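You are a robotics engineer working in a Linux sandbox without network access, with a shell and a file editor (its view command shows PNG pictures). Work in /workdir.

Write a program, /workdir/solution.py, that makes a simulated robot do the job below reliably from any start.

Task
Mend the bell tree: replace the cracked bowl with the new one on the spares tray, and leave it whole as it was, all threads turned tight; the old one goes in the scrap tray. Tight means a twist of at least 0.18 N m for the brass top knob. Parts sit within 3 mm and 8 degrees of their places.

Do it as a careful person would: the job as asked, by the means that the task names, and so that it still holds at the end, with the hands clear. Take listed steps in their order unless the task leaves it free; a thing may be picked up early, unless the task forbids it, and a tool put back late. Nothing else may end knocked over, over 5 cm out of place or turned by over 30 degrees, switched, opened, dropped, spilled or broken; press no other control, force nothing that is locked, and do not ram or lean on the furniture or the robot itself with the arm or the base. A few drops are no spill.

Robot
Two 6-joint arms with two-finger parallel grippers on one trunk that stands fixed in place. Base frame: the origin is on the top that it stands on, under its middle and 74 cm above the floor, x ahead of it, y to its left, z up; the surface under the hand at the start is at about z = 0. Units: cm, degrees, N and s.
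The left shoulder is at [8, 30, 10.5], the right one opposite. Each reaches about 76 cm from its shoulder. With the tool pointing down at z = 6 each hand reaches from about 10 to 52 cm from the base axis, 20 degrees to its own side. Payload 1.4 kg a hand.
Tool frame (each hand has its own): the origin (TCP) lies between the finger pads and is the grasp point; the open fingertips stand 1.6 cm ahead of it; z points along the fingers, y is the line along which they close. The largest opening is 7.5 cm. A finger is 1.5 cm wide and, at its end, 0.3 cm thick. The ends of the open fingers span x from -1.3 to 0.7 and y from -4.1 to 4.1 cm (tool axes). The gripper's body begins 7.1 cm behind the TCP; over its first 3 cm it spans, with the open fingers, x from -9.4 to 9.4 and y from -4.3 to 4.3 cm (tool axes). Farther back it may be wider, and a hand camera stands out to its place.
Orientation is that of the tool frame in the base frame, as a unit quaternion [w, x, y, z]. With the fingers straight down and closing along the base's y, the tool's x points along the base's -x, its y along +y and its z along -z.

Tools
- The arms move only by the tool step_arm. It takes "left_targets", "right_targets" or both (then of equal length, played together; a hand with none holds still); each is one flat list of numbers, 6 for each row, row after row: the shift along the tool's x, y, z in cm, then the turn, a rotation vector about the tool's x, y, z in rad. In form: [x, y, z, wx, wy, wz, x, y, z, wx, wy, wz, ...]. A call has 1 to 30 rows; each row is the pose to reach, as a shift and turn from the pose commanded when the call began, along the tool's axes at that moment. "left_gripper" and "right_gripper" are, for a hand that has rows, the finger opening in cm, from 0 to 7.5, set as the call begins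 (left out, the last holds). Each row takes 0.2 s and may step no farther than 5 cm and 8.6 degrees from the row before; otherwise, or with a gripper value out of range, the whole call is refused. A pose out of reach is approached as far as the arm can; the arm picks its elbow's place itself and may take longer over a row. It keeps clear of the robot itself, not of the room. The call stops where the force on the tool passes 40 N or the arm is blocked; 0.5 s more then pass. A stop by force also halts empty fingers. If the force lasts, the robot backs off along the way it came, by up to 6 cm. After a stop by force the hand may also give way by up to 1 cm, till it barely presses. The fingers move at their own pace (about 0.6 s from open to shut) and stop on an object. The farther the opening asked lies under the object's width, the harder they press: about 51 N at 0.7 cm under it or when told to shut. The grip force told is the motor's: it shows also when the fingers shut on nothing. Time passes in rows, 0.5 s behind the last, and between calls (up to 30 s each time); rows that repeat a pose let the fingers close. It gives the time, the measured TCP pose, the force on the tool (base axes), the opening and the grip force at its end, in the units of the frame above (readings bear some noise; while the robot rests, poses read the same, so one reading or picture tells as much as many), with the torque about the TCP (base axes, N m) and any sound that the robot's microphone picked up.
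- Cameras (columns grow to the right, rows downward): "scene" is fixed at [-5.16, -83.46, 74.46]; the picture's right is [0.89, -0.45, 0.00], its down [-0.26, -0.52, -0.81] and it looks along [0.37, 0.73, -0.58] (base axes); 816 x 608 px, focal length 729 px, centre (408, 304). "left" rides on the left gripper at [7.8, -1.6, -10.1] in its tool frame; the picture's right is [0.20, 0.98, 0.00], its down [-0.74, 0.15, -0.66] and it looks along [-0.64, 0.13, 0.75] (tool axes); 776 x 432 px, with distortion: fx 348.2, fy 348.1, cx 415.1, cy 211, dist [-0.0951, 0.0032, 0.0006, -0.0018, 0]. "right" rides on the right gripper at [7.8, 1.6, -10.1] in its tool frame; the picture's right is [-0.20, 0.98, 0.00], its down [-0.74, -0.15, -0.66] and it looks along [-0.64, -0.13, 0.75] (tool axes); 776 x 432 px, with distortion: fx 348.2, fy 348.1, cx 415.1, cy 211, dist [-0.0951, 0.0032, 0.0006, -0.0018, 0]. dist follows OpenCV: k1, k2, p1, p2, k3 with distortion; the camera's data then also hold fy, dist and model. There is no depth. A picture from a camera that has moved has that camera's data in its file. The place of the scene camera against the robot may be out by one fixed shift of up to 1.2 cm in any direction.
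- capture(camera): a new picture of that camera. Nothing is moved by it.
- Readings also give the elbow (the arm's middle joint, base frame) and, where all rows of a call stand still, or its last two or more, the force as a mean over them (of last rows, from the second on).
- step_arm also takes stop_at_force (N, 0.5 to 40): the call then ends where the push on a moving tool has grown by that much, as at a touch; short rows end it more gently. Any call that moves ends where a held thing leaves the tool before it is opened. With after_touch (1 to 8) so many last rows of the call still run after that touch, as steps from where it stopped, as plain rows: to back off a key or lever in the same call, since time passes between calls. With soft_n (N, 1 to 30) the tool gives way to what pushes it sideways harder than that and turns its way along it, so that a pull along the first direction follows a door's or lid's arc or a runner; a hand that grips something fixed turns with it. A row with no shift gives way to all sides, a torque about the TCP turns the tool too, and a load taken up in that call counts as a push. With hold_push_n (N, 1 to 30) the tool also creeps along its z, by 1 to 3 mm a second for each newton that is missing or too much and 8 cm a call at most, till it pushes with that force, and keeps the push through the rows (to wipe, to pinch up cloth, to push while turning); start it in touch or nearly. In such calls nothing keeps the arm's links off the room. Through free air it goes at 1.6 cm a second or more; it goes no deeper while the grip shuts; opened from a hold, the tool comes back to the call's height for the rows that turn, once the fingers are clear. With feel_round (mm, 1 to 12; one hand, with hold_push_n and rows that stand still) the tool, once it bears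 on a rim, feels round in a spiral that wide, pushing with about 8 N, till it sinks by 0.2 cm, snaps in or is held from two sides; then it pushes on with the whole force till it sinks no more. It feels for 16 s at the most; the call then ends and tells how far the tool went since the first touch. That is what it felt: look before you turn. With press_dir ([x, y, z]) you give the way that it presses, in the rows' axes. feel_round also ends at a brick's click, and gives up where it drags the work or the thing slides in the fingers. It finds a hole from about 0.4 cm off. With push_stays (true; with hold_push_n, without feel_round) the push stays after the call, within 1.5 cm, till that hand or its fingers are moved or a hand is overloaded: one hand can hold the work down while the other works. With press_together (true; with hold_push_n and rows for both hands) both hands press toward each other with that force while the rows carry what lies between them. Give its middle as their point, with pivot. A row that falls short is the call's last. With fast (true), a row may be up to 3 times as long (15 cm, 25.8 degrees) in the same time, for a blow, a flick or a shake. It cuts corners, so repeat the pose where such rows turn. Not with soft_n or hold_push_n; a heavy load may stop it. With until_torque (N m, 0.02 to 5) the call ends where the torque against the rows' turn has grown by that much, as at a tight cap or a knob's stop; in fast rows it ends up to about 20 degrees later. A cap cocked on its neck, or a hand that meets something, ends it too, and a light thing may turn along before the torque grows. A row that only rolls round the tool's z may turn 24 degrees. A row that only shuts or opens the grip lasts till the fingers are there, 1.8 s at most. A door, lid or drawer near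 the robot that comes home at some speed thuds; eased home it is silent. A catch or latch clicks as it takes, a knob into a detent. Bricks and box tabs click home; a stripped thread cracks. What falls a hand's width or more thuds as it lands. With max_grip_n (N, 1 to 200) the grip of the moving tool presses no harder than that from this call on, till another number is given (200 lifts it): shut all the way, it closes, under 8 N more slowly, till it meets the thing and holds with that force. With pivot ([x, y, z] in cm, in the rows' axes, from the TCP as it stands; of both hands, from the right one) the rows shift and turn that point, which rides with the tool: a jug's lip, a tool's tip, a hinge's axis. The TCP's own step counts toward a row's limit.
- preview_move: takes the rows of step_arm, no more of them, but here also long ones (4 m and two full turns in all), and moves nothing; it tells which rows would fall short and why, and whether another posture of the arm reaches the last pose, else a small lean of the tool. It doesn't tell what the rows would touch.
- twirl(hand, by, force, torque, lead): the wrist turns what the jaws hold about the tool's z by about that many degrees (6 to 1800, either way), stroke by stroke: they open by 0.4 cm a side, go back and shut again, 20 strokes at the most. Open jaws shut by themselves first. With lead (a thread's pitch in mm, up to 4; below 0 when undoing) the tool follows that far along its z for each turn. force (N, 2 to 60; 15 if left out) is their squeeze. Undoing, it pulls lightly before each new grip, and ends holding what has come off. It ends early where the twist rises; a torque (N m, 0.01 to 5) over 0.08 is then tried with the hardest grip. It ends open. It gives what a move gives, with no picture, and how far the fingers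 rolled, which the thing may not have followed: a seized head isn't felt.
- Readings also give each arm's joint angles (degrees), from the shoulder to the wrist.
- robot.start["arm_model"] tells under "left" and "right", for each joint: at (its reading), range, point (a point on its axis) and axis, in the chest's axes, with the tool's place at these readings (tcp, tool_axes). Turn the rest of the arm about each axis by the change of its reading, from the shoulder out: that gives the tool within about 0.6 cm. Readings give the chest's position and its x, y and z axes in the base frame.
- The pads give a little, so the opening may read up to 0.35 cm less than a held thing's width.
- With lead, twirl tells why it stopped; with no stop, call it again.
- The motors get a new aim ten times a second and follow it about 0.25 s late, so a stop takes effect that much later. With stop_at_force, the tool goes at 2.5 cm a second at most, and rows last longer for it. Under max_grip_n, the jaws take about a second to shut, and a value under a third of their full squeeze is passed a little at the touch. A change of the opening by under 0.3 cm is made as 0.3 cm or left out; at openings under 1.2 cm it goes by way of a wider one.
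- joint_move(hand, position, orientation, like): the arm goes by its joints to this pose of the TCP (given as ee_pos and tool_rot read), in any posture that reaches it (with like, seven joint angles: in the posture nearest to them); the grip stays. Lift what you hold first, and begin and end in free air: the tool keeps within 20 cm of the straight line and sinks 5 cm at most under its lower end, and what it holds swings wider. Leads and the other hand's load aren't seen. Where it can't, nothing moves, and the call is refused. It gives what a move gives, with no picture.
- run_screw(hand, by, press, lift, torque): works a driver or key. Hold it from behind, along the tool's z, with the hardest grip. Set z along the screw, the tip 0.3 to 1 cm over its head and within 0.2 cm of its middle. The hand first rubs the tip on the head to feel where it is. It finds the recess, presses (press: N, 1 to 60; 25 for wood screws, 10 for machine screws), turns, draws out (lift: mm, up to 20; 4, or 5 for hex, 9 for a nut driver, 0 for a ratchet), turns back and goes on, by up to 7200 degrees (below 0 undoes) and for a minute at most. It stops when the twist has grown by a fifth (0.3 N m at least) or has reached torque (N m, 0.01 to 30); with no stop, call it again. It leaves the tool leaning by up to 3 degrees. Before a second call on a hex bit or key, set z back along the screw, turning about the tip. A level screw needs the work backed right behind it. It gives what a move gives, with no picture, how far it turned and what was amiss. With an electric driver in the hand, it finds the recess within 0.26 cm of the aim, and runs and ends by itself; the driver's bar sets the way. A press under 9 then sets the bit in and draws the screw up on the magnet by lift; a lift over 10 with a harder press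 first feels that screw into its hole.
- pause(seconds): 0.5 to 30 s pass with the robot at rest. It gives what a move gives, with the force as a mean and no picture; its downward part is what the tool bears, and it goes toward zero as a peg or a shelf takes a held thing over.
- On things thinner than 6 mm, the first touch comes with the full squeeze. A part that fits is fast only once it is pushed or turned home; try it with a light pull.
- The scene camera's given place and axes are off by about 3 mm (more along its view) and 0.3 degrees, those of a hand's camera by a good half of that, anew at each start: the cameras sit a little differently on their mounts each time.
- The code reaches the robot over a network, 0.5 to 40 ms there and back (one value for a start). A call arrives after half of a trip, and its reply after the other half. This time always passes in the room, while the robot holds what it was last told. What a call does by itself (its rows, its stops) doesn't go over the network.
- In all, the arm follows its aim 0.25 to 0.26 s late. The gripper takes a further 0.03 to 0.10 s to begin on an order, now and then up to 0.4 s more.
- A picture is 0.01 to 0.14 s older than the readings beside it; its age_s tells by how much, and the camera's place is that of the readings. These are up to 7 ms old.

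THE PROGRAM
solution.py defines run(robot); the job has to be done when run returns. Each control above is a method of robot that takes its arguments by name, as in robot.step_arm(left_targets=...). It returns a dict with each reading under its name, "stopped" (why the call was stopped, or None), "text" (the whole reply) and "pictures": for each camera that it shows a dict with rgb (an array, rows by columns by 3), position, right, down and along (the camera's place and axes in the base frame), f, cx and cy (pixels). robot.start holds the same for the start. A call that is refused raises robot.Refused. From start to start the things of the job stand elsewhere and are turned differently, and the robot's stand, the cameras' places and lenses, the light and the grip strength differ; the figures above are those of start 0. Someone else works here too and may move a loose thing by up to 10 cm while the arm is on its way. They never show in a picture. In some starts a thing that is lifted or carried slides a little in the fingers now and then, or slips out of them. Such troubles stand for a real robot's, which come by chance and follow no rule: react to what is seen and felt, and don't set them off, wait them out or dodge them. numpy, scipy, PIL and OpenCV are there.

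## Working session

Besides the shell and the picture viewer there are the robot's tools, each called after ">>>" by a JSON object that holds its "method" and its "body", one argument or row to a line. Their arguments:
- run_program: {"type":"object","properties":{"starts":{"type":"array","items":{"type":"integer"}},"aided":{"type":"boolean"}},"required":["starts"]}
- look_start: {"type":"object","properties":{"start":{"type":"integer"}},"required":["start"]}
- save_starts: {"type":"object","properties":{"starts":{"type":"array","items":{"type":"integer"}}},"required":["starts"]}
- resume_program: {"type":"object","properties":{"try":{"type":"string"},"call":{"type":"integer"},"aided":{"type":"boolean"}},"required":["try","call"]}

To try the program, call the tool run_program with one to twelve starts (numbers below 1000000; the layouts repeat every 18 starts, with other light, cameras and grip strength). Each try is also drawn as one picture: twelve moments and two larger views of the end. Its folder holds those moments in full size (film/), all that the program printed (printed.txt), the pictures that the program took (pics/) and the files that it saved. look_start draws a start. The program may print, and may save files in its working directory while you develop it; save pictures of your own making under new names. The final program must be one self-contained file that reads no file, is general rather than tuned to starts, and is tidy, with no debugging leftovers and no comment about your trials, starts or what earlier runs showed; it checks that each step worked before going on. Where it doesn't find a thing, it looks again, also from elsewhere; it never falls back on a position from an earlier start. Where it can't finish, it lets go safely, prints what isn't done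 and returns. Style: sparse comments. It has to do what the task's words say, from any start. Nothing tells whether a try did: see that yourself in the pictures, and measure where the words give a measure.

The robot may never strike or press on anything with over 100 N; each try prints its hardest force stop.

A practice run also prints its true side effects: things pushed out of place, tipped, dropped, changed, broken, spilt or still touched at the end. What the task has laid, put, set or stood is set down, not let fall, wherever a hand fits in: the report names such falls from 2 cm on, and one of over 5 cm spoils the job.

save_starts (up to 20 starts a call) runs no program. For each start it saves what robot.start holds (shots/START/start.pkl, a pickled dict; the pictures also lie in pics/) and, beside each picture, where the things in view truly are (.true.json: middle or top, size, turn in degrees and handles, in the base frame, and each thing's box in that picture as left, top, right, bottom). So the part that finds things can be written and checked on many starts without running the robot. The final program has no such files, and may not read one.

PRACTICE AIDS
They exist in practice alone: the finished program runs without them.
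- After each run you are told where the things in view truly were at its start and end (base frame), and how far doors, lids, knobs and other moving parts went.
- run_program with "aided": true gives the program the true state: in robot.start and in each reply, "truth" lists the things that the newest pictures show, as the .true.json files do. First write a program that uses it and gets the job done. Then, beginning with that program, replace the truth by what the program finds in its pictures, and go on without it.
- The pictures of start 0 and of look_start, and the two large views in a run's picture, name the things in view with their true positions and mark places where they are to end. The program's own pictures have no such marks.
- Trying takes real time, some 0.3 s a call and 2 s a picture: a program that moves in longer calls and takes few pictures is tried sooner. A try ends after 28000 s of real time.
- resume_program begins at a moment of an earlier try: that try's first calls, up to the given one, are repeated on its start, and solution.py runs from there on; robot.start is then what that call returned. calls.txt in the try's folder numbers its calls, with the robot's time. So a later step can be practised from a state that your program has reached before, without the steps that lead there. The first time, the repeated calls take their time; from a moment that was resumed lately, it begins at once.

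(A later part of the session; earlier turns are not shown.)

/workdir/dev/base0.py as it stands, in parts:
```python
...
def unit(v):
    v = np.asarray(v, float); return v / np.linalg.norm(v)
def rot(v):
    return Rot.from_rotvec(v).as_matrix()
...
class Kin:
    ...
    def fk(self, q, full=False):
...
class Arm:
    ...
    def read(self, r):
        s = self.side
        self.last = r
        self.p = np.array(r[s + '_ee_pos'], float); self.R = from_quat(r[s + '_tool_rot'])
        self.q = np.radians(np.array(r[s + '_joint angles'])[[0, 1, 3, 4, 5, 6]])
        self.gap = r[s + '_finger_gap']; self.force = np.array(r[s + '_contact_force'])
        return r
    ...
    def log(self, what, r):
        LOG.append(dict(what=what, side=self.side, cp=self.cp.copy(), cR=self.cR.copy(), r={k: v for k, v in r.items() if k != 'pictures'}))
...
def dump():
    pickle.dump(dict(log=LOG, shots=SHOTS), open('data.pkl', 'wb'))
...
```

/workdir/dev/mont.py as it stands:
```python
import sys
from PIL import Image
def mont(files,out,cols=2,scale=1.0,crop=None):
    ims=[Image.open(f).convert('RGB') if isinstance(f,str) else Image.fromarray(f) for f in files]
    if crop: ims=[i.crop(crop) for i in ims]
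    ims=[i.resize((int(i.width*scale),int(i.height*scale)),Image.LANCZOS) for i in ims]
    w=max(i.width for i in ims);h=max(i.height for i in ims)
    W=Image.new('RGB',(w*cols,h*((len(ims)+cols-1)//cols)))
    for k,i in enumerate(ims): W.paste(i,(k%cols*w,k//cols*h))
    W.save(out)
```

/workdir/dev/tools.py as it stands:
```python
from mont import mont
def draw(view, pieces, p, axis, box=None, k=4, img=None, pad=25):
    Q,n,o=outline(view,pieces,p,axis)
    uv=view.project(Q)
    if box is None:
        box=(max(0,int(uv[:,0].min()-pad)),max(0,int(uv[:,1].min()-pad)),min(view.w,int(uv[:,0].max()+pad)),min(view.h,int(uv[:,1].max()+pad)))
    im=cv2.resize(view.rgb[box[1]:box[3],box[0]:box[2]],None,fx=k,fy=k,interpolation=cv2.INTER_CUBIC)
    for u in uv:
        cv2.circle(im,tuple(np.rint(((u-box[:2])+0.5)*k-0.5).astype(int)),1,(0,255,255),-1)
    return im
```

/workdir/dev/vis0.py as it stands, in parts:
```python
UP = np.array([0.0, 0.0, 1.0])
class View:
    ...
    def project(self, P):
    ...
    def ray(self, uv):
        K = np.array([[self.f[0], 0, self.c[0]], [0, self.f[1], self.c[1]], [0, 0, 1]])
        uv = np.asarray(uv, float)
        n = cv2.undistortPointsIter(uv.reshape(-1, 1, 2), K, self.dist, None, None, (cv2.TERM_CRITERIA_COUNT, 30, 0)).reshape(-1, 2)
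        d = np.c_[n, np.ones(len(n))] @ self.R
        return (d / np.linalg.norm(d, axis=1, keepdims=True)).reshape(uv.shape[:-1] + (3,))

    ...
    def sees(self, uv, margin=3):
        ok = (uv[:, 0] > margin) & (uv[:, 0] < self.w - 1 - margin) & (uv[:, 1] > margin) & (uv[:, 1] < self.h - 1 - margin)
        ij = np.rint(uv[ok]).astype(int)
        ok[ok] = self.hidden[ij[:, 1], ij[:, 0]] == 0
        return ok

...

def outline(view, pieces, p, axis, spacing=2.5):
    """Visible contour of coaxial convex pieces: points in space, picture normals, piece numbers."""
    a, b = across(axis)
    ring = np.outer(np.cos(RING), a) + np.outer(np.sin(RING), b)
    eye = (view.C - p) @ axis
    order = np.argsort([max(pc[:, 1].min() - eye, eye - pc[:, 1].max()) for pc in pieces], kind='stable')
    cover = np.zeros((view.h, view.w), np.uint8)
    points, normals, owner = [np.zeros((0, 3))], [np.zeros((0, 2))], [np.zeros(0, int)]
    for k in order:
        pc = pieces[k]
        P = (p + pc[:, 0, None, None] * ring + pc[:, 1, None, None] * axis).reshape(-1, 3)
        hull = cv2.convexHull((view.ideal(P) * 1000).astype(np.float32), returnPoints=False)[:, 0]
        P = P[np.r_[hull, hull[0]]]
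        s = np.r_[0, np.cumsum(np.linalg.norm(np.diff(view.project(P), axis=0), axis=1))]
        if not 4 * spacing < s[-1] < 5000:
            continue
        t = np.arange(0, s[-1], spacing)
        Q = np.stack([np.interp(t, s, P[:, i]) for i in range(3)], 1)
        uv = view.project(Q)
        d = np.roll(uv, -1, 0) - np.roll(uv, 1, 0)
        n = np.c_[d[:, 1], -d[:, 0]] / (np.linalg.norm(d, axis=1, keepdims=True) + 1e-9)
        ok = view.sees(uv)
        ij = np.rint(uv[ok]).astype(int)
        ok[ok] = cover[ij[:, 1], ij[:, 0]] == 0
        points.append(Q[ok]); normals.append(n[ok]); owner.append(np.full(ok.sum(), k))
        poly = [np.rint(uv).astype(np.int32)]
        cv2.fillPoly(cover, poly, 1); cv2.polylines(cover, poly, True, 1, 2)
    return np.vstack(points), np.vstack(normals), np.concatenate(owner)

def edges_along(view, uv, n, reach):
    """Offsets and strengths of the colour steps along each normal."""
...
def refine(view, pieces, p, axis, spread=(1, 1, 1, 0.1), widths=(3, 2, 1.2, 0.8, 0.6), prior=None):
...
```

View /workdir/pics/z.png

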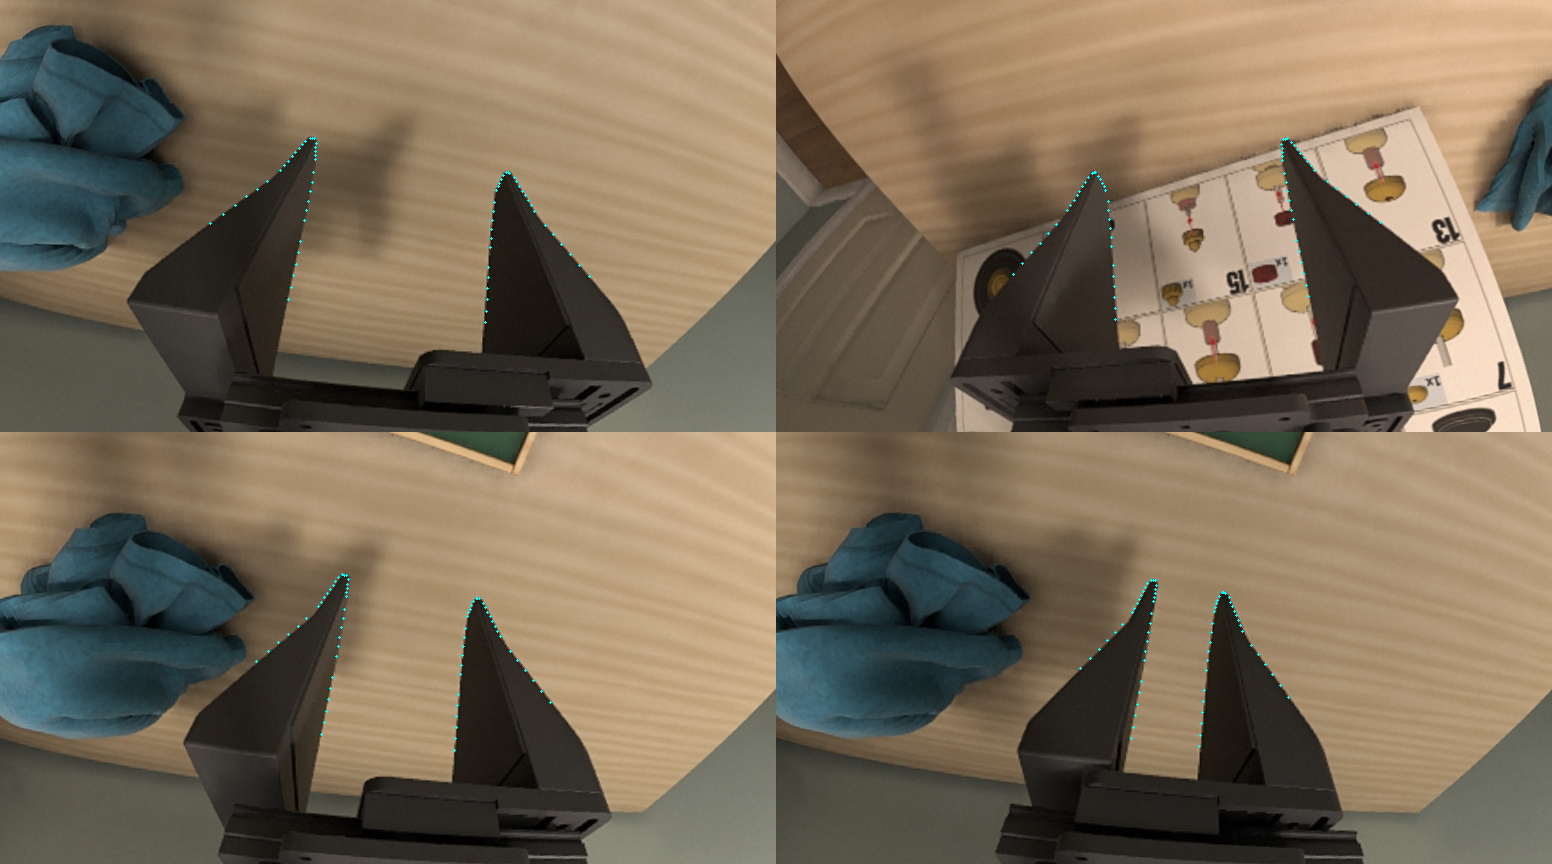

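```bash
cd /workdir/dev && cat >> vis0.py <<'EOF'

FINGER_EDGE = np.array([(0.76, 1.83, -4), (0.68, 0.7, -1), (0.67, 0.28, 1.54), (0.67, 0, 1.54), (-0.49, 0, 1.59), (-2.17, 0, -0.5), (-3.92, 0.05, -3)])
FINGER_BODY = [np.array([(0.67, 0.28, 1.54), (0.67, 0, 1.54), (-0.49, 0, 1.59), (-0.49, 0.28, 1.59), (0.68, 0.7, -1), (0.68, 0, -1), (-2.5, 0, -1), (-2.5, 0.7, -1)]),
               np.array([(0.68, 0.7, -1), (0.68, 0, -1), (-2.5, 0, -1), (-2.5, 0.7, -1), (0.9, 3.0, -6.9), (0.9, 0, -6.9), (-7, 0, -7.2), (-7, 3.0, -7.2)])]
PALM = np.array([(x, y, z) for x in (-9, -0.6) for y in (-6.8, 6.8) for z in (-6.6, -8.5)])

def hide_fingers(view, p, R, gap):
    shapes = [(part + [0, gap / 2, 0]) * [1, sign, 1] for part in FINGER_BODY for sign in (-1, 1)] + [PALM]
    for shape in shapes:
        mid = (shape[:, None] + shape[None]).reshape(-1, 3) / 2
        poly = [cv2.convexHull(np.rint(view.project(p + mid @ R.T)).astype(np.int32))]
        cv2.fillPoly(view.hidden, poly, 1)
        cv2.polylines(view.hidden, poly, True, 1, 5)

def finger_shift(view, p, R, gap):
    P, T = [], []
    for sign in (-1, 1):
        V = (FINGER_EDGE + [0, gap / 2, 0]) * [1, sign, 1]
        for i, count in enumerate((10, 12, 4, 8, 10, 10)):
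            for t in np.linspace(0, 1, count + 2)[1:-1]:
                P.append(V[i] + t * (V[i + 1] - V[i])); T.append(V[i + 1] - V[i])
    P, T, x = np.array(P), np.array(T), np.zeros(3)
    for width in (8, 6, 4, 3, 2, 1.5, 1, 1):
        Q = p + (P + x) @ R.T
        uv = view.project(Q)
        d = view.project(Q + 1e-3 * T @ R.T) - uv
        n = np.c_[d[:, 1], -d[:, 0]] / np.linalg.norm(d, axis=1, keepdims=True)
        offset, strength = edges_along(view, uv, n, np.ceil(2.5 * width))
        like = strength ** 2 * np.exp(-0.5 * (offset / width) ** 2)
        aim, w = offset[np.arange(len(P)), like.argmax(1)], like.max(1) / (like.max(1) + 0.1)
        J = np.stack([((view.project(Q + 1e-3 * e) - uv) * n).sum(1) / 1e-3 for e in R.T], 1)
        H = J.T @ (J * w[:, None]) / width ** 2
        x += np.linalg.solve(H + 100 * np.eye(3), J.T @ (w * aim) / width ** 2 - 100 * x)
    return x, w.mean()

def ramp(x, lo, hi):
    return np.clip((x - lo) / (hi - lo), 0, 1)

def colour(view, name):
    r, g, b = cv2.split(np.log(cv2.GaussianBlur(view.rgb.astype(np.float32), (0, 0), 0.8) + 6))
    if name == 'brass':
        return ramp(g - b, 0.4, 0.7) * ramp(r - g, 0.65, 0.45) * ramp(r - g, -0.2, -0.05)
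    if name == 'red':
        return ramp(r - g, 0.5, 0.75)
    if name == 'green':
        return ramp(g - r, 0.1, 0.25) * ramp(g - b, 0.08, 0.18)

def edge_maps(view):
    if not hasattr(view, 'maps'):
        tone = cv2.GaussianBlur(view.tone, (0, 0), 1.0)
        gx, gy = cv2.Sobel(tone, -1, 1, 0) / 8, cv2.Sobel(tone, -1, 0, 1) / 8
        xx, xy, yy = (gx * gx).sum(2), (gx * gy).sum(2), (gy * gy).sum(2)
        floor = (1.5 + 0.03 * tone[..., 0]) ** 2
        view.maps = []
        for a in np.arange(8) * np.pi / 8:
            c, s = float(np.cos(a)), float(np.sin(a))
            e = ((c * c * xx + 2 * c * s * xy + s * s * yy) / (xx + yy + floor)) ** 2
            e = cv2.GaussianBlur(e, (0, 0), 1.0)
            view.maps.append((e - 0.6 * cv2.blur(e, (15, 15)) - 0.05) * (view.hidden == 0))
    return view.maps

def search(view, pieces, p, axis, tint, reach=2.0, depths=(-1, 0, 1), rolls=(0,), keep=3):
    sight = unit(p - view.C)
    m = int(np.ceil(reach * view.f[0] / np.linalg.norm(p - view.C)))
    pad = lambda img: cv2.copyMakeBorder(img.astype(np.float32), *[2 * m] * 4, cv2.BORDER_CONSTANT)
    maps = [pad(e) for e in edge_maps(view)]
    paint = pad((tint - 0.4) * (view.hidden == 0))
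    found = []
    for depth in depths:
        for roll in rolls:
            p1, axis1 = p + depth * sight, rot(roll * sight) @ axis
            Q, n, _ = outline(view, pieces, p1, axis1, 4, beyond=m - 4)
            if len(Q) < 8: continue
            uv = view.project(Q)
            bins = np.rint(np.arctan2(n[:, 1], n[:, 0]) * 8 / np.pi).astype(int) % 8
            score = np.zeros((2 * m + 1, 2 * m + 1), np.float32)
            shade = score.copy()
            for (u, v), (ui, vi), k in zip(np.rint(uv).astype(int) + m, np.rint(uv - 3 * n).astype(int) + m, bins):
                score += maps[k][v:v + 2 * m + 1, u:u + 2 * m + 1]
                shade += paint[vi:vi + 2 * m + 1, ui:ui + 2 * m + 1]
            score = (score + 0.3 * shade) / len(Q)
            mid = Q.mean(0)
            for _ in range(keep):
                _, top, _, at = cv2.minMaxLoc(score)
                turn = rot(np.cross(unit(mid - view.C), view.ray(view.project(mid) + at - m)))
                found.append((top, np.array(at), p1 + turn @ (mid - view.C) + view.C - mid, axis1))
                cv2.circle(score, at, 6, -9, -1)
    found.sort(key=lambda f: -f[0])
    out = []
    for f in found:
        if len(out) < keep and all(np.abs(f[1] - g[1]).max() > 4 for g in out):
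            out.append(f)
    return out
EOF
python3 - <<'EOF'
s=open('vis0.py').read()
s=s.replace("def outline(view, pieces, p, axis, spacing=2.5):","def outline(view, pieces, p, axis, spacing=2.5, beyond=None):")
s=s.replace("    cover = np.zeros((view.h, view.w), np.uint8)\n","    m = max(beyond or 0, 0)\n    cover = np.zeros((view.h + 2 * m, view.w + 2 * m), np.uint8)\n")
s=s.replace("""        ok = view.sees(uv)
        ij = np.rint(uv[ok]).astype(int)
""","""        ok = view.sees(uv) if beyond is None else ((uv > -m) & (uv < [view.w - 1 + m, view.h - 1 + m])).all(1)
        ij = np.rint(uv[ok]).astype(int) + m
""")
s=s.replace("poly = [np.rint(uv).astype(np.int32)]","poly = [np.rint(uv + m).astype(np.int32)]")
open('vis0.py','w').write(s)
EOF
cat > t6.py <<'EOF'
exec(open('base0.py').read());exec(open('vis0.py').read());exec(open('tools.py').read())
np.set_printoptions(precision=2,suppress=True,linewidth=160)
def bowl(R,z0=0):
    t=np.linspace(0,np.pi/2,9)
    return np.array([(R,0)]+[(0.8+(R-0.8)*np.cos(a),0.8+np.sin(a)) for a in t])+[0,z0]
def cyl(r,z0,z1): return np.array([(r,z0),(r,z1)],float)
tree=[np.array([(6.2,0),(6.2,1.4),(5.9,1.7)]),np.array([(5.3,1.7),(5.1,2.4)])]+[bowl(3-0.2*i,3.72+2.485*i) for i in range(6)]+[cyl(1.08,17.95,18.85),np.array([(1.32,18.9),(1.32,19.95),(1.1,20.15)]),np.array([(0.45,20.2),(0.66,20.45),(0.7,20.7),(0.55,21.05),(0.2,21.35),(0.02,21.42)])]
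tree=[t-[0,15] for t in tree]
for st,xy in ((0,[20.7,9.8]),(6,[27.2,8.0])):
    S=pickle.load(open(f'../runs/003_start{st}/data.pkl','rb'))['shots']
    x=S[-4];sh,w=finger_shift(View(x['r']['pictures']['left']),x['p'],x['R'],x['gap']);print(sh,w)
    ims=[];out=[]
    for x in S[:35]:
        t0=time.time()
        v=View(x['r']['pictures']['left']);v.C-=x['R']@sh;hide_fingers(v,x['p'],x['R'],x['gap'])
        p0=np.r_[xy,15]
        c=search(v,tree,p0,UP,colour(v,'brass'),3,(-2,-1,0,1,2),(-.06,0,.06))
        fs=[refine(v,tree,k[2],k[3]) for k in c];fs=[f for f in fs if f]
        f=max(fs,key=lambda f:(f['w']-0.3).sum());f=refine(v,tree,f['p'],f['axis'])
        if st==0: print(np.array([k[0] for k in c]),np.array([g['score'] for g in fs]),f['p']-p0,np.degrees(f['axis'][:2]),len(f['w']),round(time.time()-t0,1))
        out.append(dict(q=x['q'],p=x['p'],R=x['R'],f=f,v=v,cp=x['cp'],cR=x['cR']));del v.maps
        ims.append(draw(v,tree,f['p'],f['axis'],k=3)[::-1,::-1])
    pickle.dump(out,open(f'fit{st}.pkl','wb'))
mont([ims[i] for i in (15,20,25)],'../pics/z.png',3)
EOF
time python3 t6.py
```

```text
[ 0.04 -0.4  -0.07] 0.8789210866378382
[0.4  0.23 0.21] [0.68 0.53 0.67] [ 0.2  -1.7   0.63] [0.95 0.58] 233 0.3
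[0.38 0.22 0.22] [0.64 0.45 0.65] [ 0.23 -1.79  0.68] [0.98 2.18] 210 0.2
[0.32 0.25 0.23] [0.62 0.62 0.62] [ 0.   -1.83  0.59] [2.26 3.01] 194 0.2
[0.34 0.23 0.21] [0.65 0.66 0.65] [-0.02 -1.94  0.47] [2.51 4.52] 187 0.2
[0.32 0.24 0.22] [0.62 0.62 0.62] [ 0.02 -1.75  0.63] [2.29 2.81] 192 0.2
[0.36 0.22 0.21] [0.64 0.4  0.64] [ 0.25 -1.8   0.66] [0.89 2.31] 207 0.2
[0.4  0.26 0.25] [0.68 0.49 0.68] [ 0.24 -1.66  0.64] [0.95 0.48] 235 0.2
[0.34 0.27 0.24] [0.64 0.64 0.5 ] [ 0.25 -1.49  0.49] [-0.31 -1.09] 234 0.2
[0.32 0.25 0.23] [0.66 0.66 0.65] [ 0.27 -1.37  0.33] [-1.44 -1.53] 213 0.2
[0.29 0.24 0.18] [0.64 0.64 0.5 ] [ 0.31 -1.21  0.17] [-2.48 -1.81] 197 0.2
[0.32 0.24 0.23] [0.63 0.63 0.63] [ 0.26 -1.35  0.33] [-1.3  -1.54] 217 0.2
[0.34 0.27 0.23] [0.65 0.65 0.65] [ 0.22 -1.56  0.54] [-0.51 -0.59] 234 0.2
[0.41 0.23 0.21] [0.68 0.44 0.68] [ 0.18 -1.64  0.67] [1.   0.42] 237 0.2
[0.26 0.25 0.24] [0.77 0.77 0.77] [ 0.07 -1.11  0.29] [-0.31  2.  ] 405 0.3
[0.29 0.27 0.19] [0.67 0.67 0.48] [-0.32 -1.49  0.46] [1.19 4.31] 706 0.3
[0.23 0.22 0.16] [0.76 0.76 0.76] [ 0.18 -1.25  0.44] [-1.24  0.92] 440 0.3
[0.26 0.23 0.19] [0.71 0.7  0.52] [ 0.49 -0.84  0.15] [-1.47 -1.26] 573 0.3
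[0.26 0.26 0.25] [0.7 0.7 0.7] [ 0.14 -1.33  0.71] [0.57 3.46] 645 0.3
[0.27 0.22 0.19] [0.66 0.65 0.54] [-0.13 -1.36  1.28] [1.12 2.77] 579 0.3
[0.29 0.26 0.19] [0.71 0.71 0.48] [ 0.12 -0.87  0.08] [-1.7  -0.64] 677 0.3
[0.29 0.24 0.24] [0.7  0.55 0.7 ] [ 0.05 -1.88  1.01] [1.41 2.77] 528 0.3
[0.37 0.25 0.18] [0.72 0.6  0.72] [ 0.54 -1.04  0.88] [-0.33 -0.37] 442 0.3
[0.32 0.26 0.25] [0.67 0.67 0.6 ] [ 0.28 -1.24  1.38] [0.42 1.97] 517 0.3
[0.32 0.28 0.28] [0.72 0.73 0.54] [ 0.59 -1.29  0.25] [-1.76 -0.24] 626 0.3
[0.3  0.25 0.2 ] [0.69 0.7  0.6 ] [-0.19 -1.56  0.65] [1.42 4.14] 683 0.3
[0.28 0.18 0.17] [0.63 0.51 0.48] [-0.6  -1.4   1.03] [0.39 4.25] 608 0.3
[0.29 0.29 0.2 ] [0.71 0.71 0.71] [ 0.28 -1.22  0.52] [-1.5   0.06] 575 0.3
[0.25 0.19 0.19] [0.62 0.46 0.5 ] [-0.9  -1.16  0.62] [0.35 4.84] 719 0.3
[0.21 0.2  0.2 ] [0.64 0.5  0.64] [-0.91 -1.36  0.77] [1.08 4.73] 658 0.3
[0.38 0.35 0.25] [0.72 0.72 0.72] [ 0.26 -1.47  0.33] [0.12 2.59] 628 0.3
[0.19 0.18 0.17] [0.65 0.65 0.54] [ 0.05 -0.31  0.35] [-2.21  0.41] 708 0.3
[0.3  0.3  0.29] [0.73 0.73 0.73] [ 0.02 -1.58  0.42] [0.75 3.84] 638 0.3
[0.16 0.13 0.11] [0.67 0.68 0.47] [-0.82 -1.04  0.84] [-1.19  4.12] 473 0.3
[0.28 0.25 0.22] [0.77 0.77 0.77] [-0.08 -1.27  0.52] [0.37 2.84] 482 0.3
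[0.29 0.24 0.21] [0.66 0.49 0.66] [-0.78 -1.4   0.74] [0.36 3.94] 617 0.3
[-0.05 -0.22 -0.37] 0.8866473065306939
real	0m21.555s
user	0m20.415s
sys	0m1.312s
```

View /workdir/pics/z.png

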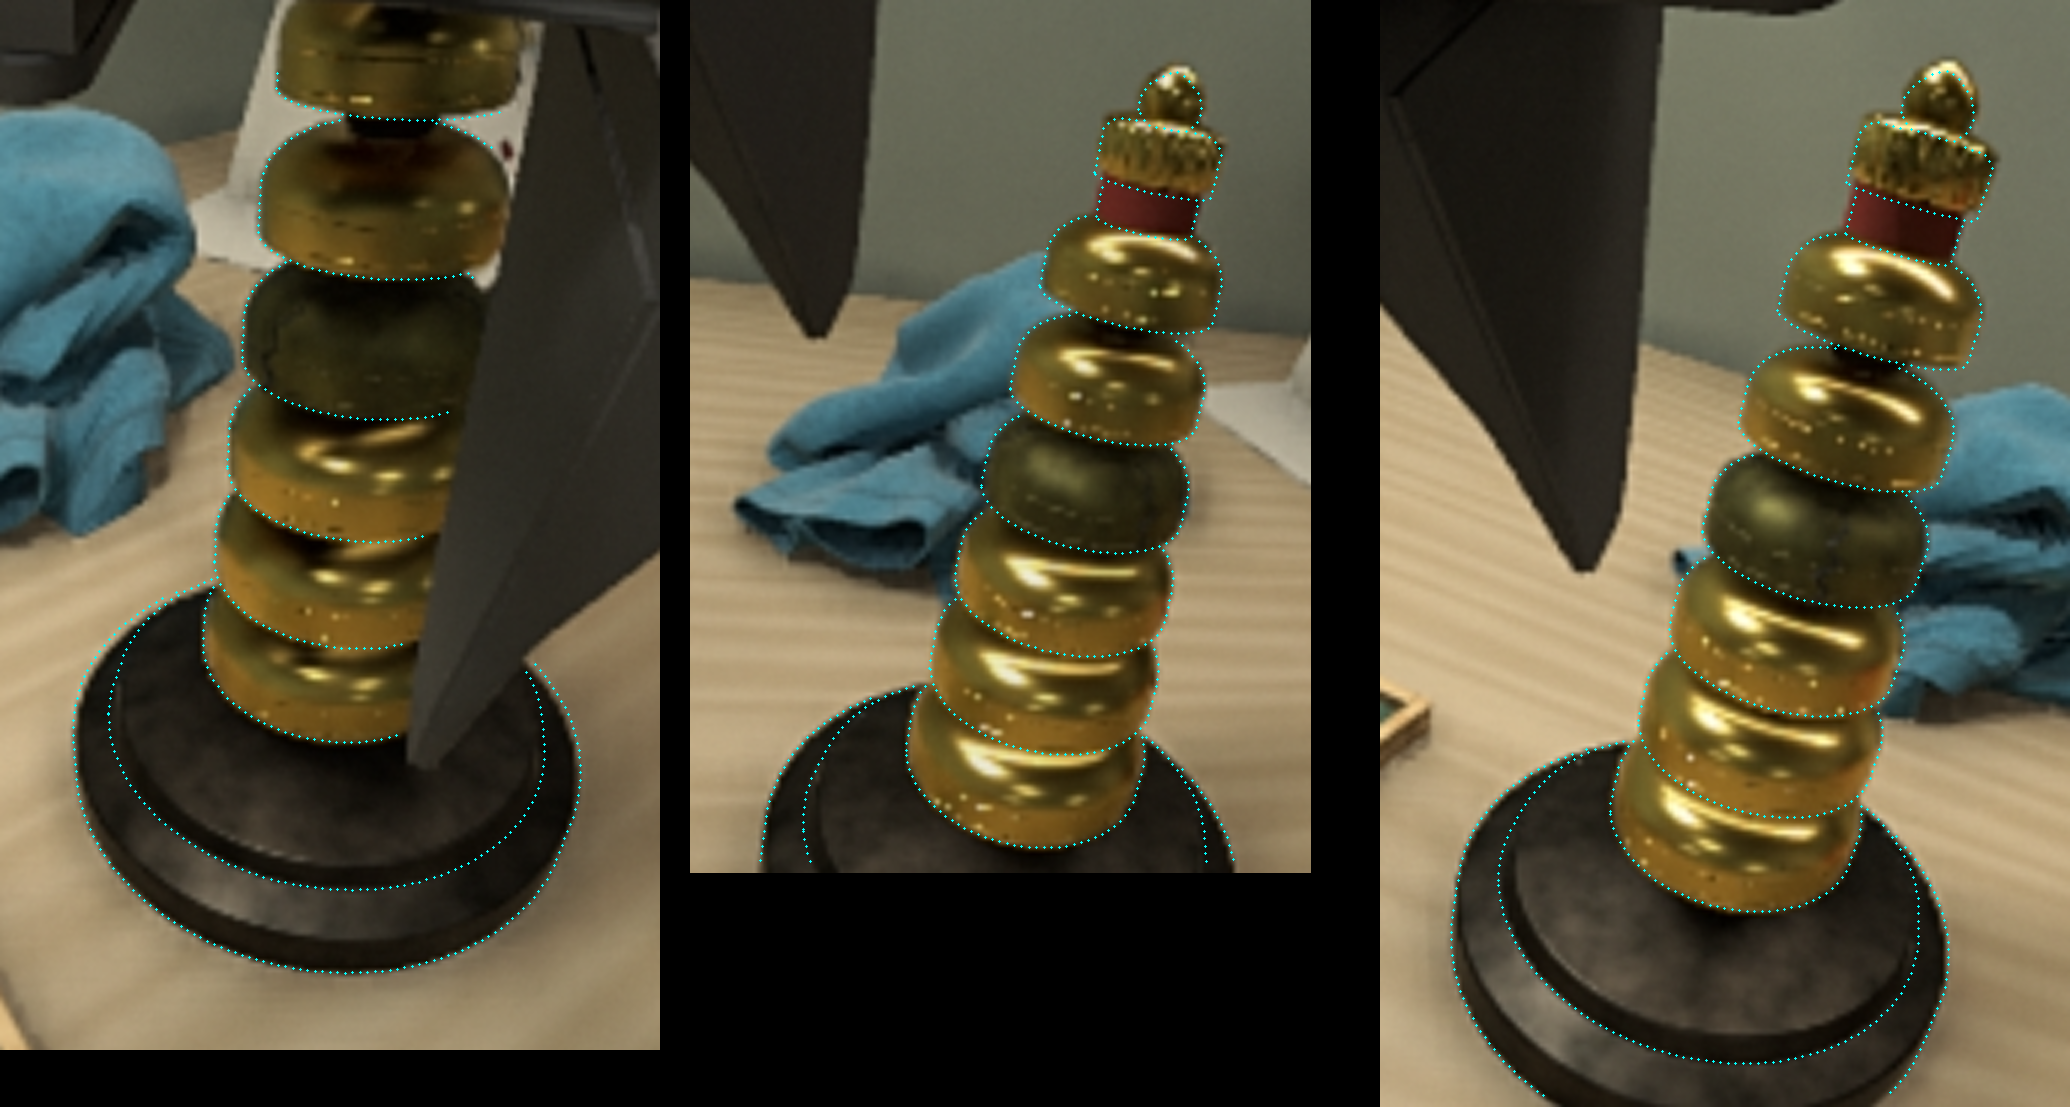

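```bash
cd /workdir/dev && cat >> tools.py <<'EOF'
def shape_fit(make, m0, obs, prior, iters=5, widths=(1.5,1,0.7)):
    """obs: list of [view, p, axis, selector]; make(m, selector)->pieces"""
    m=m0.copy()
    for it in range(iters):
        A=np.diag(1/prior**2);b=A@(m0-m);tot=[]
        for o in obs:
            pcs=make(m,o[3]);f=refine(o[0],pcs,o[1],o[2],widths=widths if it>1 else (2.5,1.5))
            o[1],o[2]=f['p'],f['axis']
            N=f['J'][:,:3];Na=N@f['axis'];Np=np.linalg.norm(N-np.outer(Na,f['axis']),axis=1)
            def sup(pcs):
                h=np.zeros(len(N))
                for k,pc in enumerate(pcs):
                    s=f['owner']==k
                    if s.any(): h[s]=(np.outer(Np[s],pc[:,0])+np.outer(Na[s],pc[:,1])).max(1)
                return h
            h0=sup(pcs);S=np.stack([(sup(make(m+1e-3*e,o[3]))-h0)/1e-3 for e in np.eye(len(m))],1)
            w=f['w'];J=f['J'];P=np.linalg.inv(J.T@(J*w[:,None])+1e-3*np.eye(5));SJ=S.T@(J*w[:,None])
            A+=S.T@(S*w[:,None])-SJ@P@SJ.T;b+=S.T@(w*f['res'])-SJ@P@(J.T@(w*f['res']));tot.append((f['score'],np.sqrt((w*f['res']**2).sum()/w.sum())))
        m=m+np.linalg.solve(A,b);print(np.mean(tot,0).round(3))
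    return m
EOF
cat > t7.py <<'EOF'
exec(open('base0.py').read());exec(open('vis0.py').read());exec(open('tools.py').read())
np.set_printoptions(precision=3,suppress=True,linewidth=160)
F={st:pickle.load(open(f'fit{st}.pkl','rb')) for st in (0,6)}
def make(m,_):
    def bowl(R,z0):
        R=R+m[0]+m[1]*(R-2.5)
        return np.array([(R,0.02),(R+m[2],0.75),(R-m[3]*(R-.8),1.1),(R-m[4]*(R-.8),1.35),(R-m[5]*(R-.8),1.55),(R-0.55*(R-.8),m[6]),(0.8,m[7])])+[0,z0]
    t=[np.array([(m[8],0),(m[8],m[9]),(m[8]-0.25,m[9]+0.15)])]+[bowl(3-0.2*i,3.69+2.491*i) for i in range(6)]
    t+=[np.array([(m[10],m[11]),(m[10],18.85)]),np.array([(m[12],m[13]),(m[14],m[15]),(m[14]-0.2,m[15]+0.12)]),np.array([(m[16],20.2),(m[17],20.45),(m[18],20.75),(m[19],21.1),(0.25,m[20]),(0.02,m[21])])]
    return [p-[0,15] for p in t]
m0=np.array([0,0,0,0.05,0.16,0.34,1.69,1.8,6.2,1.4,1.08,17.95,1.32,18.9,1.32,20.0,0.45,0.66,0.7,0.55,21.4,21.5])
obs=[[o['v'],o['f']['p'],o['f']['axis'],0] for st in F for o in F[st]]
m=shape_fit(make,m0,obs,np.full(len(m0),0.1),7);print(m)
k=0
for st in F:
    for o in F[st]:
        o['f']=refine(o['v'],make(m,0),obs[k][1],obs[k][2],widths=(1.2,0.8,0.6));k+=1;del o['v']
pickle.dump(F,open('fitall.pkl','wb'))
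EOF
time python3 t7.py
cat > t8.py <<'EOF'
exec(open('base0.py').read());exec(open('vis0.py').read())
np.set_printoptions(precision=2,suppress=True,linewidth=160)
F=pickle.load(open('fitall.pkl','rb'))
for st,xy in ((0,[20.7,9.8]),(6,[27.2,8.0])):
    d=pickle.load(open(f'../shots/{st}/start.pkl','rb'));K=Kin(d['arm_model']['left'],np.array(d['chest position']))
    def grav(q):
        p,R,P,A=K.fk(q,True)
        ms=[(1,(P[1]+P[2])/2,1.3),(2,(P[2]+P[3])/2,0.9),(3,P[4],0.46),(4,P[5],0.35),(5,p+R@[-4.4,0,-9],0.6)]
        return np.array([sum(m*9.81*np.cross(c-P[i],[0,0,-1])@A[i]/100 for j,c,m in ms if j>=i) for i in range(6)])
    for o in F[st]: o['g']=grav(o['q']);o['fk']=K.fk(o['q'])
    print('fk vs reading',np.std([o['fk'][0]-o['p'] for o in F[st]],0),np.mean([o['fk'][0]-o['p'] for o in F[st]],0))
    for mode in (0,1,2):
        def res(x,raw=False):
            out=[]
            for o in F[st]:
                dq=x[:6]+(mode>0)*x[6:12]*o['g']+(mode>1)*x[12:18]*np.tanh(o['g']/0.05)
                p1,R1=K.fk(o['q']+dq);p0,R0=o['fk'];E=R1@R0.T
                pt=p1+E@(o['f']['p']+3*o['f']['axis']-p0);ax=E@o['f']['axis']
                out.append(np.r_[pt-np.r_[xy,18],np.degrees(ax[:2])])
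            out=np.array(out)
            return out if raw else np.r_[(out/[.05,.05,.05,.3,.3]).ravel(),x/0.05]
        r=least_squares(res,np.zeros(18),loss='soft_l1');e=res(r.x,True)
        print(st,mode,np.degrees(r.x).reshape(3,6)[:mode+1].ravel(),'rms',e.std(0))
    if st==0: print(np.c_[e,[o['g'] for o in F[st]]][:20])
EOF
python3 t8.py
```

```text
[0.836 0.753]
[0.849 0.524]
[0.793 0.44 ]
[0.794 0.437]
[0.796 0.433]
[0.797 0.428]
[0.797 0.426]
[-0.065  0.033  0.021  0.038  0.154  0.329  1.722  1.755  6.163  1.157  1.087 17.963  1.298 19.003  1.322 19.981  0.584  0.713  0.704  0.499 21.278 21.407]
fk vs reading [0.02 0.02 0.02] [-0.01 -0.01  0.01]
0 0 [-2.17  0.9   0.02  2.34 -0.65 -1.53] rms [0.17 0.13 0.08 0.31 0.44]
0 1 [-2.12  0.59 -1.29  1.95 -0.64 -1.45 -0.    0.08  0.3   0.29 -1.47 -0.  ] rms [0.14 0.11 0.08 0.34 0.48]
0 2 [-2.16  0.64 -0.31  0.95 -0.68 -1.52 -0.   -0.04  0.17  0.35 -0.6  -0.   -0.    0.26 -0.31  0.95 -0.24 -0.06] rms [0.14 0.11 0.08 0.33 0.42]
[[ 0.05  0.02  0.01  0.95 -0.49  0.    2.36  5.09  1.05 -0.    0.  ]
 [ 0.18  0.1   0.03  0.86 -0.14  0.    2.5   5.05  0.99 -0.12  0.  ]
 [ 0.09  0.05  0.05  0.83  0.17  0.    2.88  4.87  0.8  -0.23  0.  ]
 [ 0.07 -0.03  0.05  1.21  0.65  0.    3.33  4.68  0.59 -0.28  0.  ]
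 [ 0.19  0.1   0.04  0.75  0.22  0.    2.91  4.88  0.81 -0.23  0.  ]
 [ 0.17  0.11  0.05  0.67  0.04  0.    2.53  5.06  1.   -0.12  0.  ]
 [ 0.07  0.04  0.02  0.94 -0.43  0.    2.37  5.12  1.06  0.01  0.  ]
 [ 0.02  0.02  0.02  0.95 -0.35  0.    2.52  5.06  0.99  0.13  0.  ]
 [ 0.05 -0.1   0.02  0.52 -0.43  0.    2.97  4.85  0.77  0.24  0.  ]
 [ 0.12 -0.04  0.    0.2  -0.29  0.    3.4   4.7   0.61  0.29  0.  ]
 [ 0.03 -0.05  0.01  0.56 -0.19  0.    2.95  4.88  0.8   0.23  0.  ]
 [-0.02 -0.05  0.03  0.92 -0.19  0.    2.53  5.06  0.99  0.12  0.  ]
 [ 0.07  0.06  0.02  1.07 -0.56  0.    2.4   5.12  1.05 -0.01  0.  ]
 [-0.16  0.19 -0.22  0.5   0.66  0.    2.01  4.87  0.26 -0.02  0.  ]
 [-0.06 -0.1  -0.03  0.31  0.72  0.    2.41  4.97  0.42 -0.26  0.  ]
 [-0.13  0.22 -0.13  0.42  0.34  0.    1.7   5.08  0.5  -0.01  0.  ]
 [ 0.04  0.1   0.    0.29  0.63  0.    0.79  4.86  0.5   0.34  0.  ]
 [-0.03 -0.02 -0.06  0.28  0.52  0.    1.24  5.15  0.67 -0.08  0.  ]
 [ 0.    0.03  0.03  0.18  0.02  0.   -1.31  5.25  1.23 -0.09  0.  ]
 [-0.13  0.17 -0.11  0.65  0.57  0.    1.99  4.86  0.3   0.25  0.  ]]
fk vs reading [0.02 0.02 0.02] [ 0.01 -0.02 -0.  ]
6 0 [0.24 0.03 0.25 0.04 1.1  0.5 ] rms [0.08 0.08 0.06 0.39 0.33]
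6 1 [ 0.21 -0.01 -0.5  -0.17  1.05  0.44 -0.    0.    0.15  0.19 -0.46 -0.  ] rms [0.07 0.08 0.05 0.4  0.33]
6 2 [ 0.22 -0.   -0.29 -0.09  1.05  0.43 -0.    0.01  0.17  0.17  0.27 -0.    0.   -0.01 -0.29 -0.07 -0.18 -0.02] rms [0.08 0.08 0.05 0.39 0.32]
real	0m10.789s
user	0m10.620s
sys	0m0.356s
```

```bash
cd /workdir/dev && cat > t9.py <<'EOF'
exec(open('base0.py').read());exec(open('vis0.py').read())
np.set_printoptions(precision=2,suppress=True,linewidth=200)
F=pickle.load(open('fitall.pkl','rb'))
for st,xy in ((0,[20.7,9.8]),(6,[27.2,8.0])):
    d=pickle.load(open(f'../shots/{st}/start.pkl','rb'));K=Kin(d['arm_model']['left'],np.array(d['chest position']))
    def grav(q):
        p,R,P,A=K.fk(q,True)
        ms=[(1,(P[1]+P[2])/2,1.3),(2,(P[2]+P[3])/2,0.9),(3,P[4],0.46),(4,P[5],0.35),(5,p+R@[-4.4,0,-9],0.6)]
        return np.array([sum(m*9.81*np.cross(c-P[i],[0,0,-1])@A[i]/100 for j,c,m in ms if j>=i) for i in range(6)])
    prev=K.at
    for o in F[st]: o['g']=grav(o['q']);o['fk']=K.fk(o['q']);o['dir']=np.sign(o['q']-prev);prev=o['q']
    names=dict(off=6,grav=6,scale=1,camrot=3,camt=3,back=6,gain=6,tilt=2)
    for use in (['off'],['off','scale'],['off','scale','camrot'],['off','scale','camt'],['off','scale','back'],['off','scale','grav'],['off','scale','gain'],['off','scale','tilt'],['off','scale','grav','back','camt']):
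        def split(x):
            o={k:np.zeros(n) for k,n in names.items()};i=0
            for k in use: o[k]=x[i:i+names[k]];i+=names[k]
            return o
        def res(x,raw=False):
            out=[];m=split(x)
            for o in F[st]:
                dq=m['off']+m['grav']*o['g']+m['back']*o['dir']+m['gain']*(o['q']-K.at)
                p1,R1=K.fk(o['q']+dq);p0,R0=o['fk'];cam=np.array([7.75,-1.6,-10.1])
                pt=R0.T@(o['f']['p']+0*o['f']['axis']-p0);ax=R0.T@o['f']['axis'];E=rot(m['camrot'])
                pt=cam+E@(pt-cam)*(1+m['scale'])+m['camt']*57.3/10;ax=R1@E@ax;pt=p1+R1@pt
                T=rot(np.r_[m['tilt'],0]);pt=T@(pt-K.pt[0])+K.pt[0];ax=T@ax
                out.append(np.r_[pt-np.r_[xy,15],np.degrees(ax[:2])])
            out=np.array(out)
            return out if raw else np.r_[(out/[.05,.05,.05,.3,.3]).ravel(),x/0.05]
        r=least_squares(res,np.zeros(sum(names[k] for k in use)),loss='soft_l1');e=res(r.x,True)
        print(st,'rms',np.sqrt((e**2).mean(0)),*[f'{k}{np.degrees(v)}' for k,v in split(r.x).items() if k in use])
EOF
python3 t9.py
```

```text
0 rms [0.18 0.14 0.08 0.71 0.46] off[-2.24  0.91  0.02  2.31 -0.67 -1.53]
0 rms [0.11 0.09 0.09 0.64 0.5 ] off[-2.09  0.57 -0.03  2.59 -0.63 -1.5 ] scale[0.75]
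0 rms [0.12 0.07 0.07 0.44 0.25] off[-2.25  0.56  0.27  2.42 -0.8   0.16] scale[0.55] camrot[-0.92 -0.28  1.21]
0 rms [0.12 0.09 0.08 0.64 0.5 ] off[-2.1   0.53  0.1   2.5  -0.64 -1.52] scale[0.77] camt[-0.14 -0.07 -0.47]
0 rms [0.11 0.09 0.08 0.62 0.5 ] off[-2.05  0.56 -0.03  2.57 -0.59 -1.51] scale[0.72] back[-0.08  0.08  0.1  -0.01 -0.06 -0.22]
0 rms [0.11 0.08 0.08 0.59 0.55] off[-2.1   0.41 -2.75  2.43 -0.62 -1.49] grav[ 0.    0.07  0.56  0.14 -0.39 -0.  ] scale[0.65]
0 rms [0.12 0.08 0.07 0.58 0.4 ] off[-1.66  0.9   0.01  2.36 -0.61 -1.57] scale[0.68] gain[-0.44  0.54  0.14 -1.27 -0.11 -0.71]
0 rms [0.09 0.09 0.07 0.32 0.48] off[-2.85  0.74 -0.14  2.65 -1.04 -1.21] scale[0.69] tilt[ 0.61 -0.89]
0 rms [0.11 0.08 0.07 0.59 0.5 ] off[-2.11  0.43 -1.64  2.26 -0.62 -1.59] grav[-0.    0.07  0.37  0.05 -1.   -0.01] scale[0.65] camt[ 0.11 -0.2  -1.04] back[-0.2   0.02  0.04 -0.03 -0.22 -0.28]
6 rms [0.08 0.09 0.06 0.57 0.36] off[0.19 0.03 0.26 0.   1.1  0.47]
6 rms [0.06 0.08 0.06 0.54 0.4 ] off[ 0.22 -0.16  0.32  0.05  1.08  0.47] scale[0.29]
6 rms [0.07 0.05 0.05 0.47 0.27] off[ 0.12 -0.03  0.44  0.01  0.92  1.56] scale[0.15] camrot[-0.62 -0.3   0.74]
6 rms [0.07 0.06 0.06 0.55 0.37] off[ 0.26 -0.24  0.84 -0.35  1.09  0.43] scale[0.34] camt[-0.92  0.02 -1.94]
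6 rms [0.06 0.06 0.05 0.56 0.38] off[ 0.25 -0.1   0.26  0.06  1.1   0.47] scale[0.23] back[-0.12 -0.04  0.   -0.07 -0.07 -0.18]
6 rms [0.06 0.07 0.05 0.55 0.4 ] off[ 0.21 -0.21 -1.64  0.1   1.06  0.45] grav[-0.    0.02  0.38 -0.02 -0.04 -0.  ] scale[0.29]
6 rms [0.06 0.07 0.05 0.49 0.32] off[ 0.56 -0.29  0.43 -0.21  1.13  0.5 ] scale[0.29] gain[-0.37 -0.01 -0.03 -0.88 -0.28 -0.65]
6 rms [0.05 0.07 0.05 0.4  0.32] off[-0.22  0.06  0.26  0.07  0.76  0.66] scale[0.3] tilt[ 0.41 -0.67]
6 rms [0.07 0.05 0.05 0.54 0.34] off[ 0.21 -0.08 -0.16 -0.3   1.05  0.41] grav[ 0.    0.    0.16 -0.06 -0.75 -0.  ] scale[0.35] camt[-0.05 -0.12 -2.22] back[-0.15 -0.04 -0.01 -0.04 -0.14 -0.18]
```

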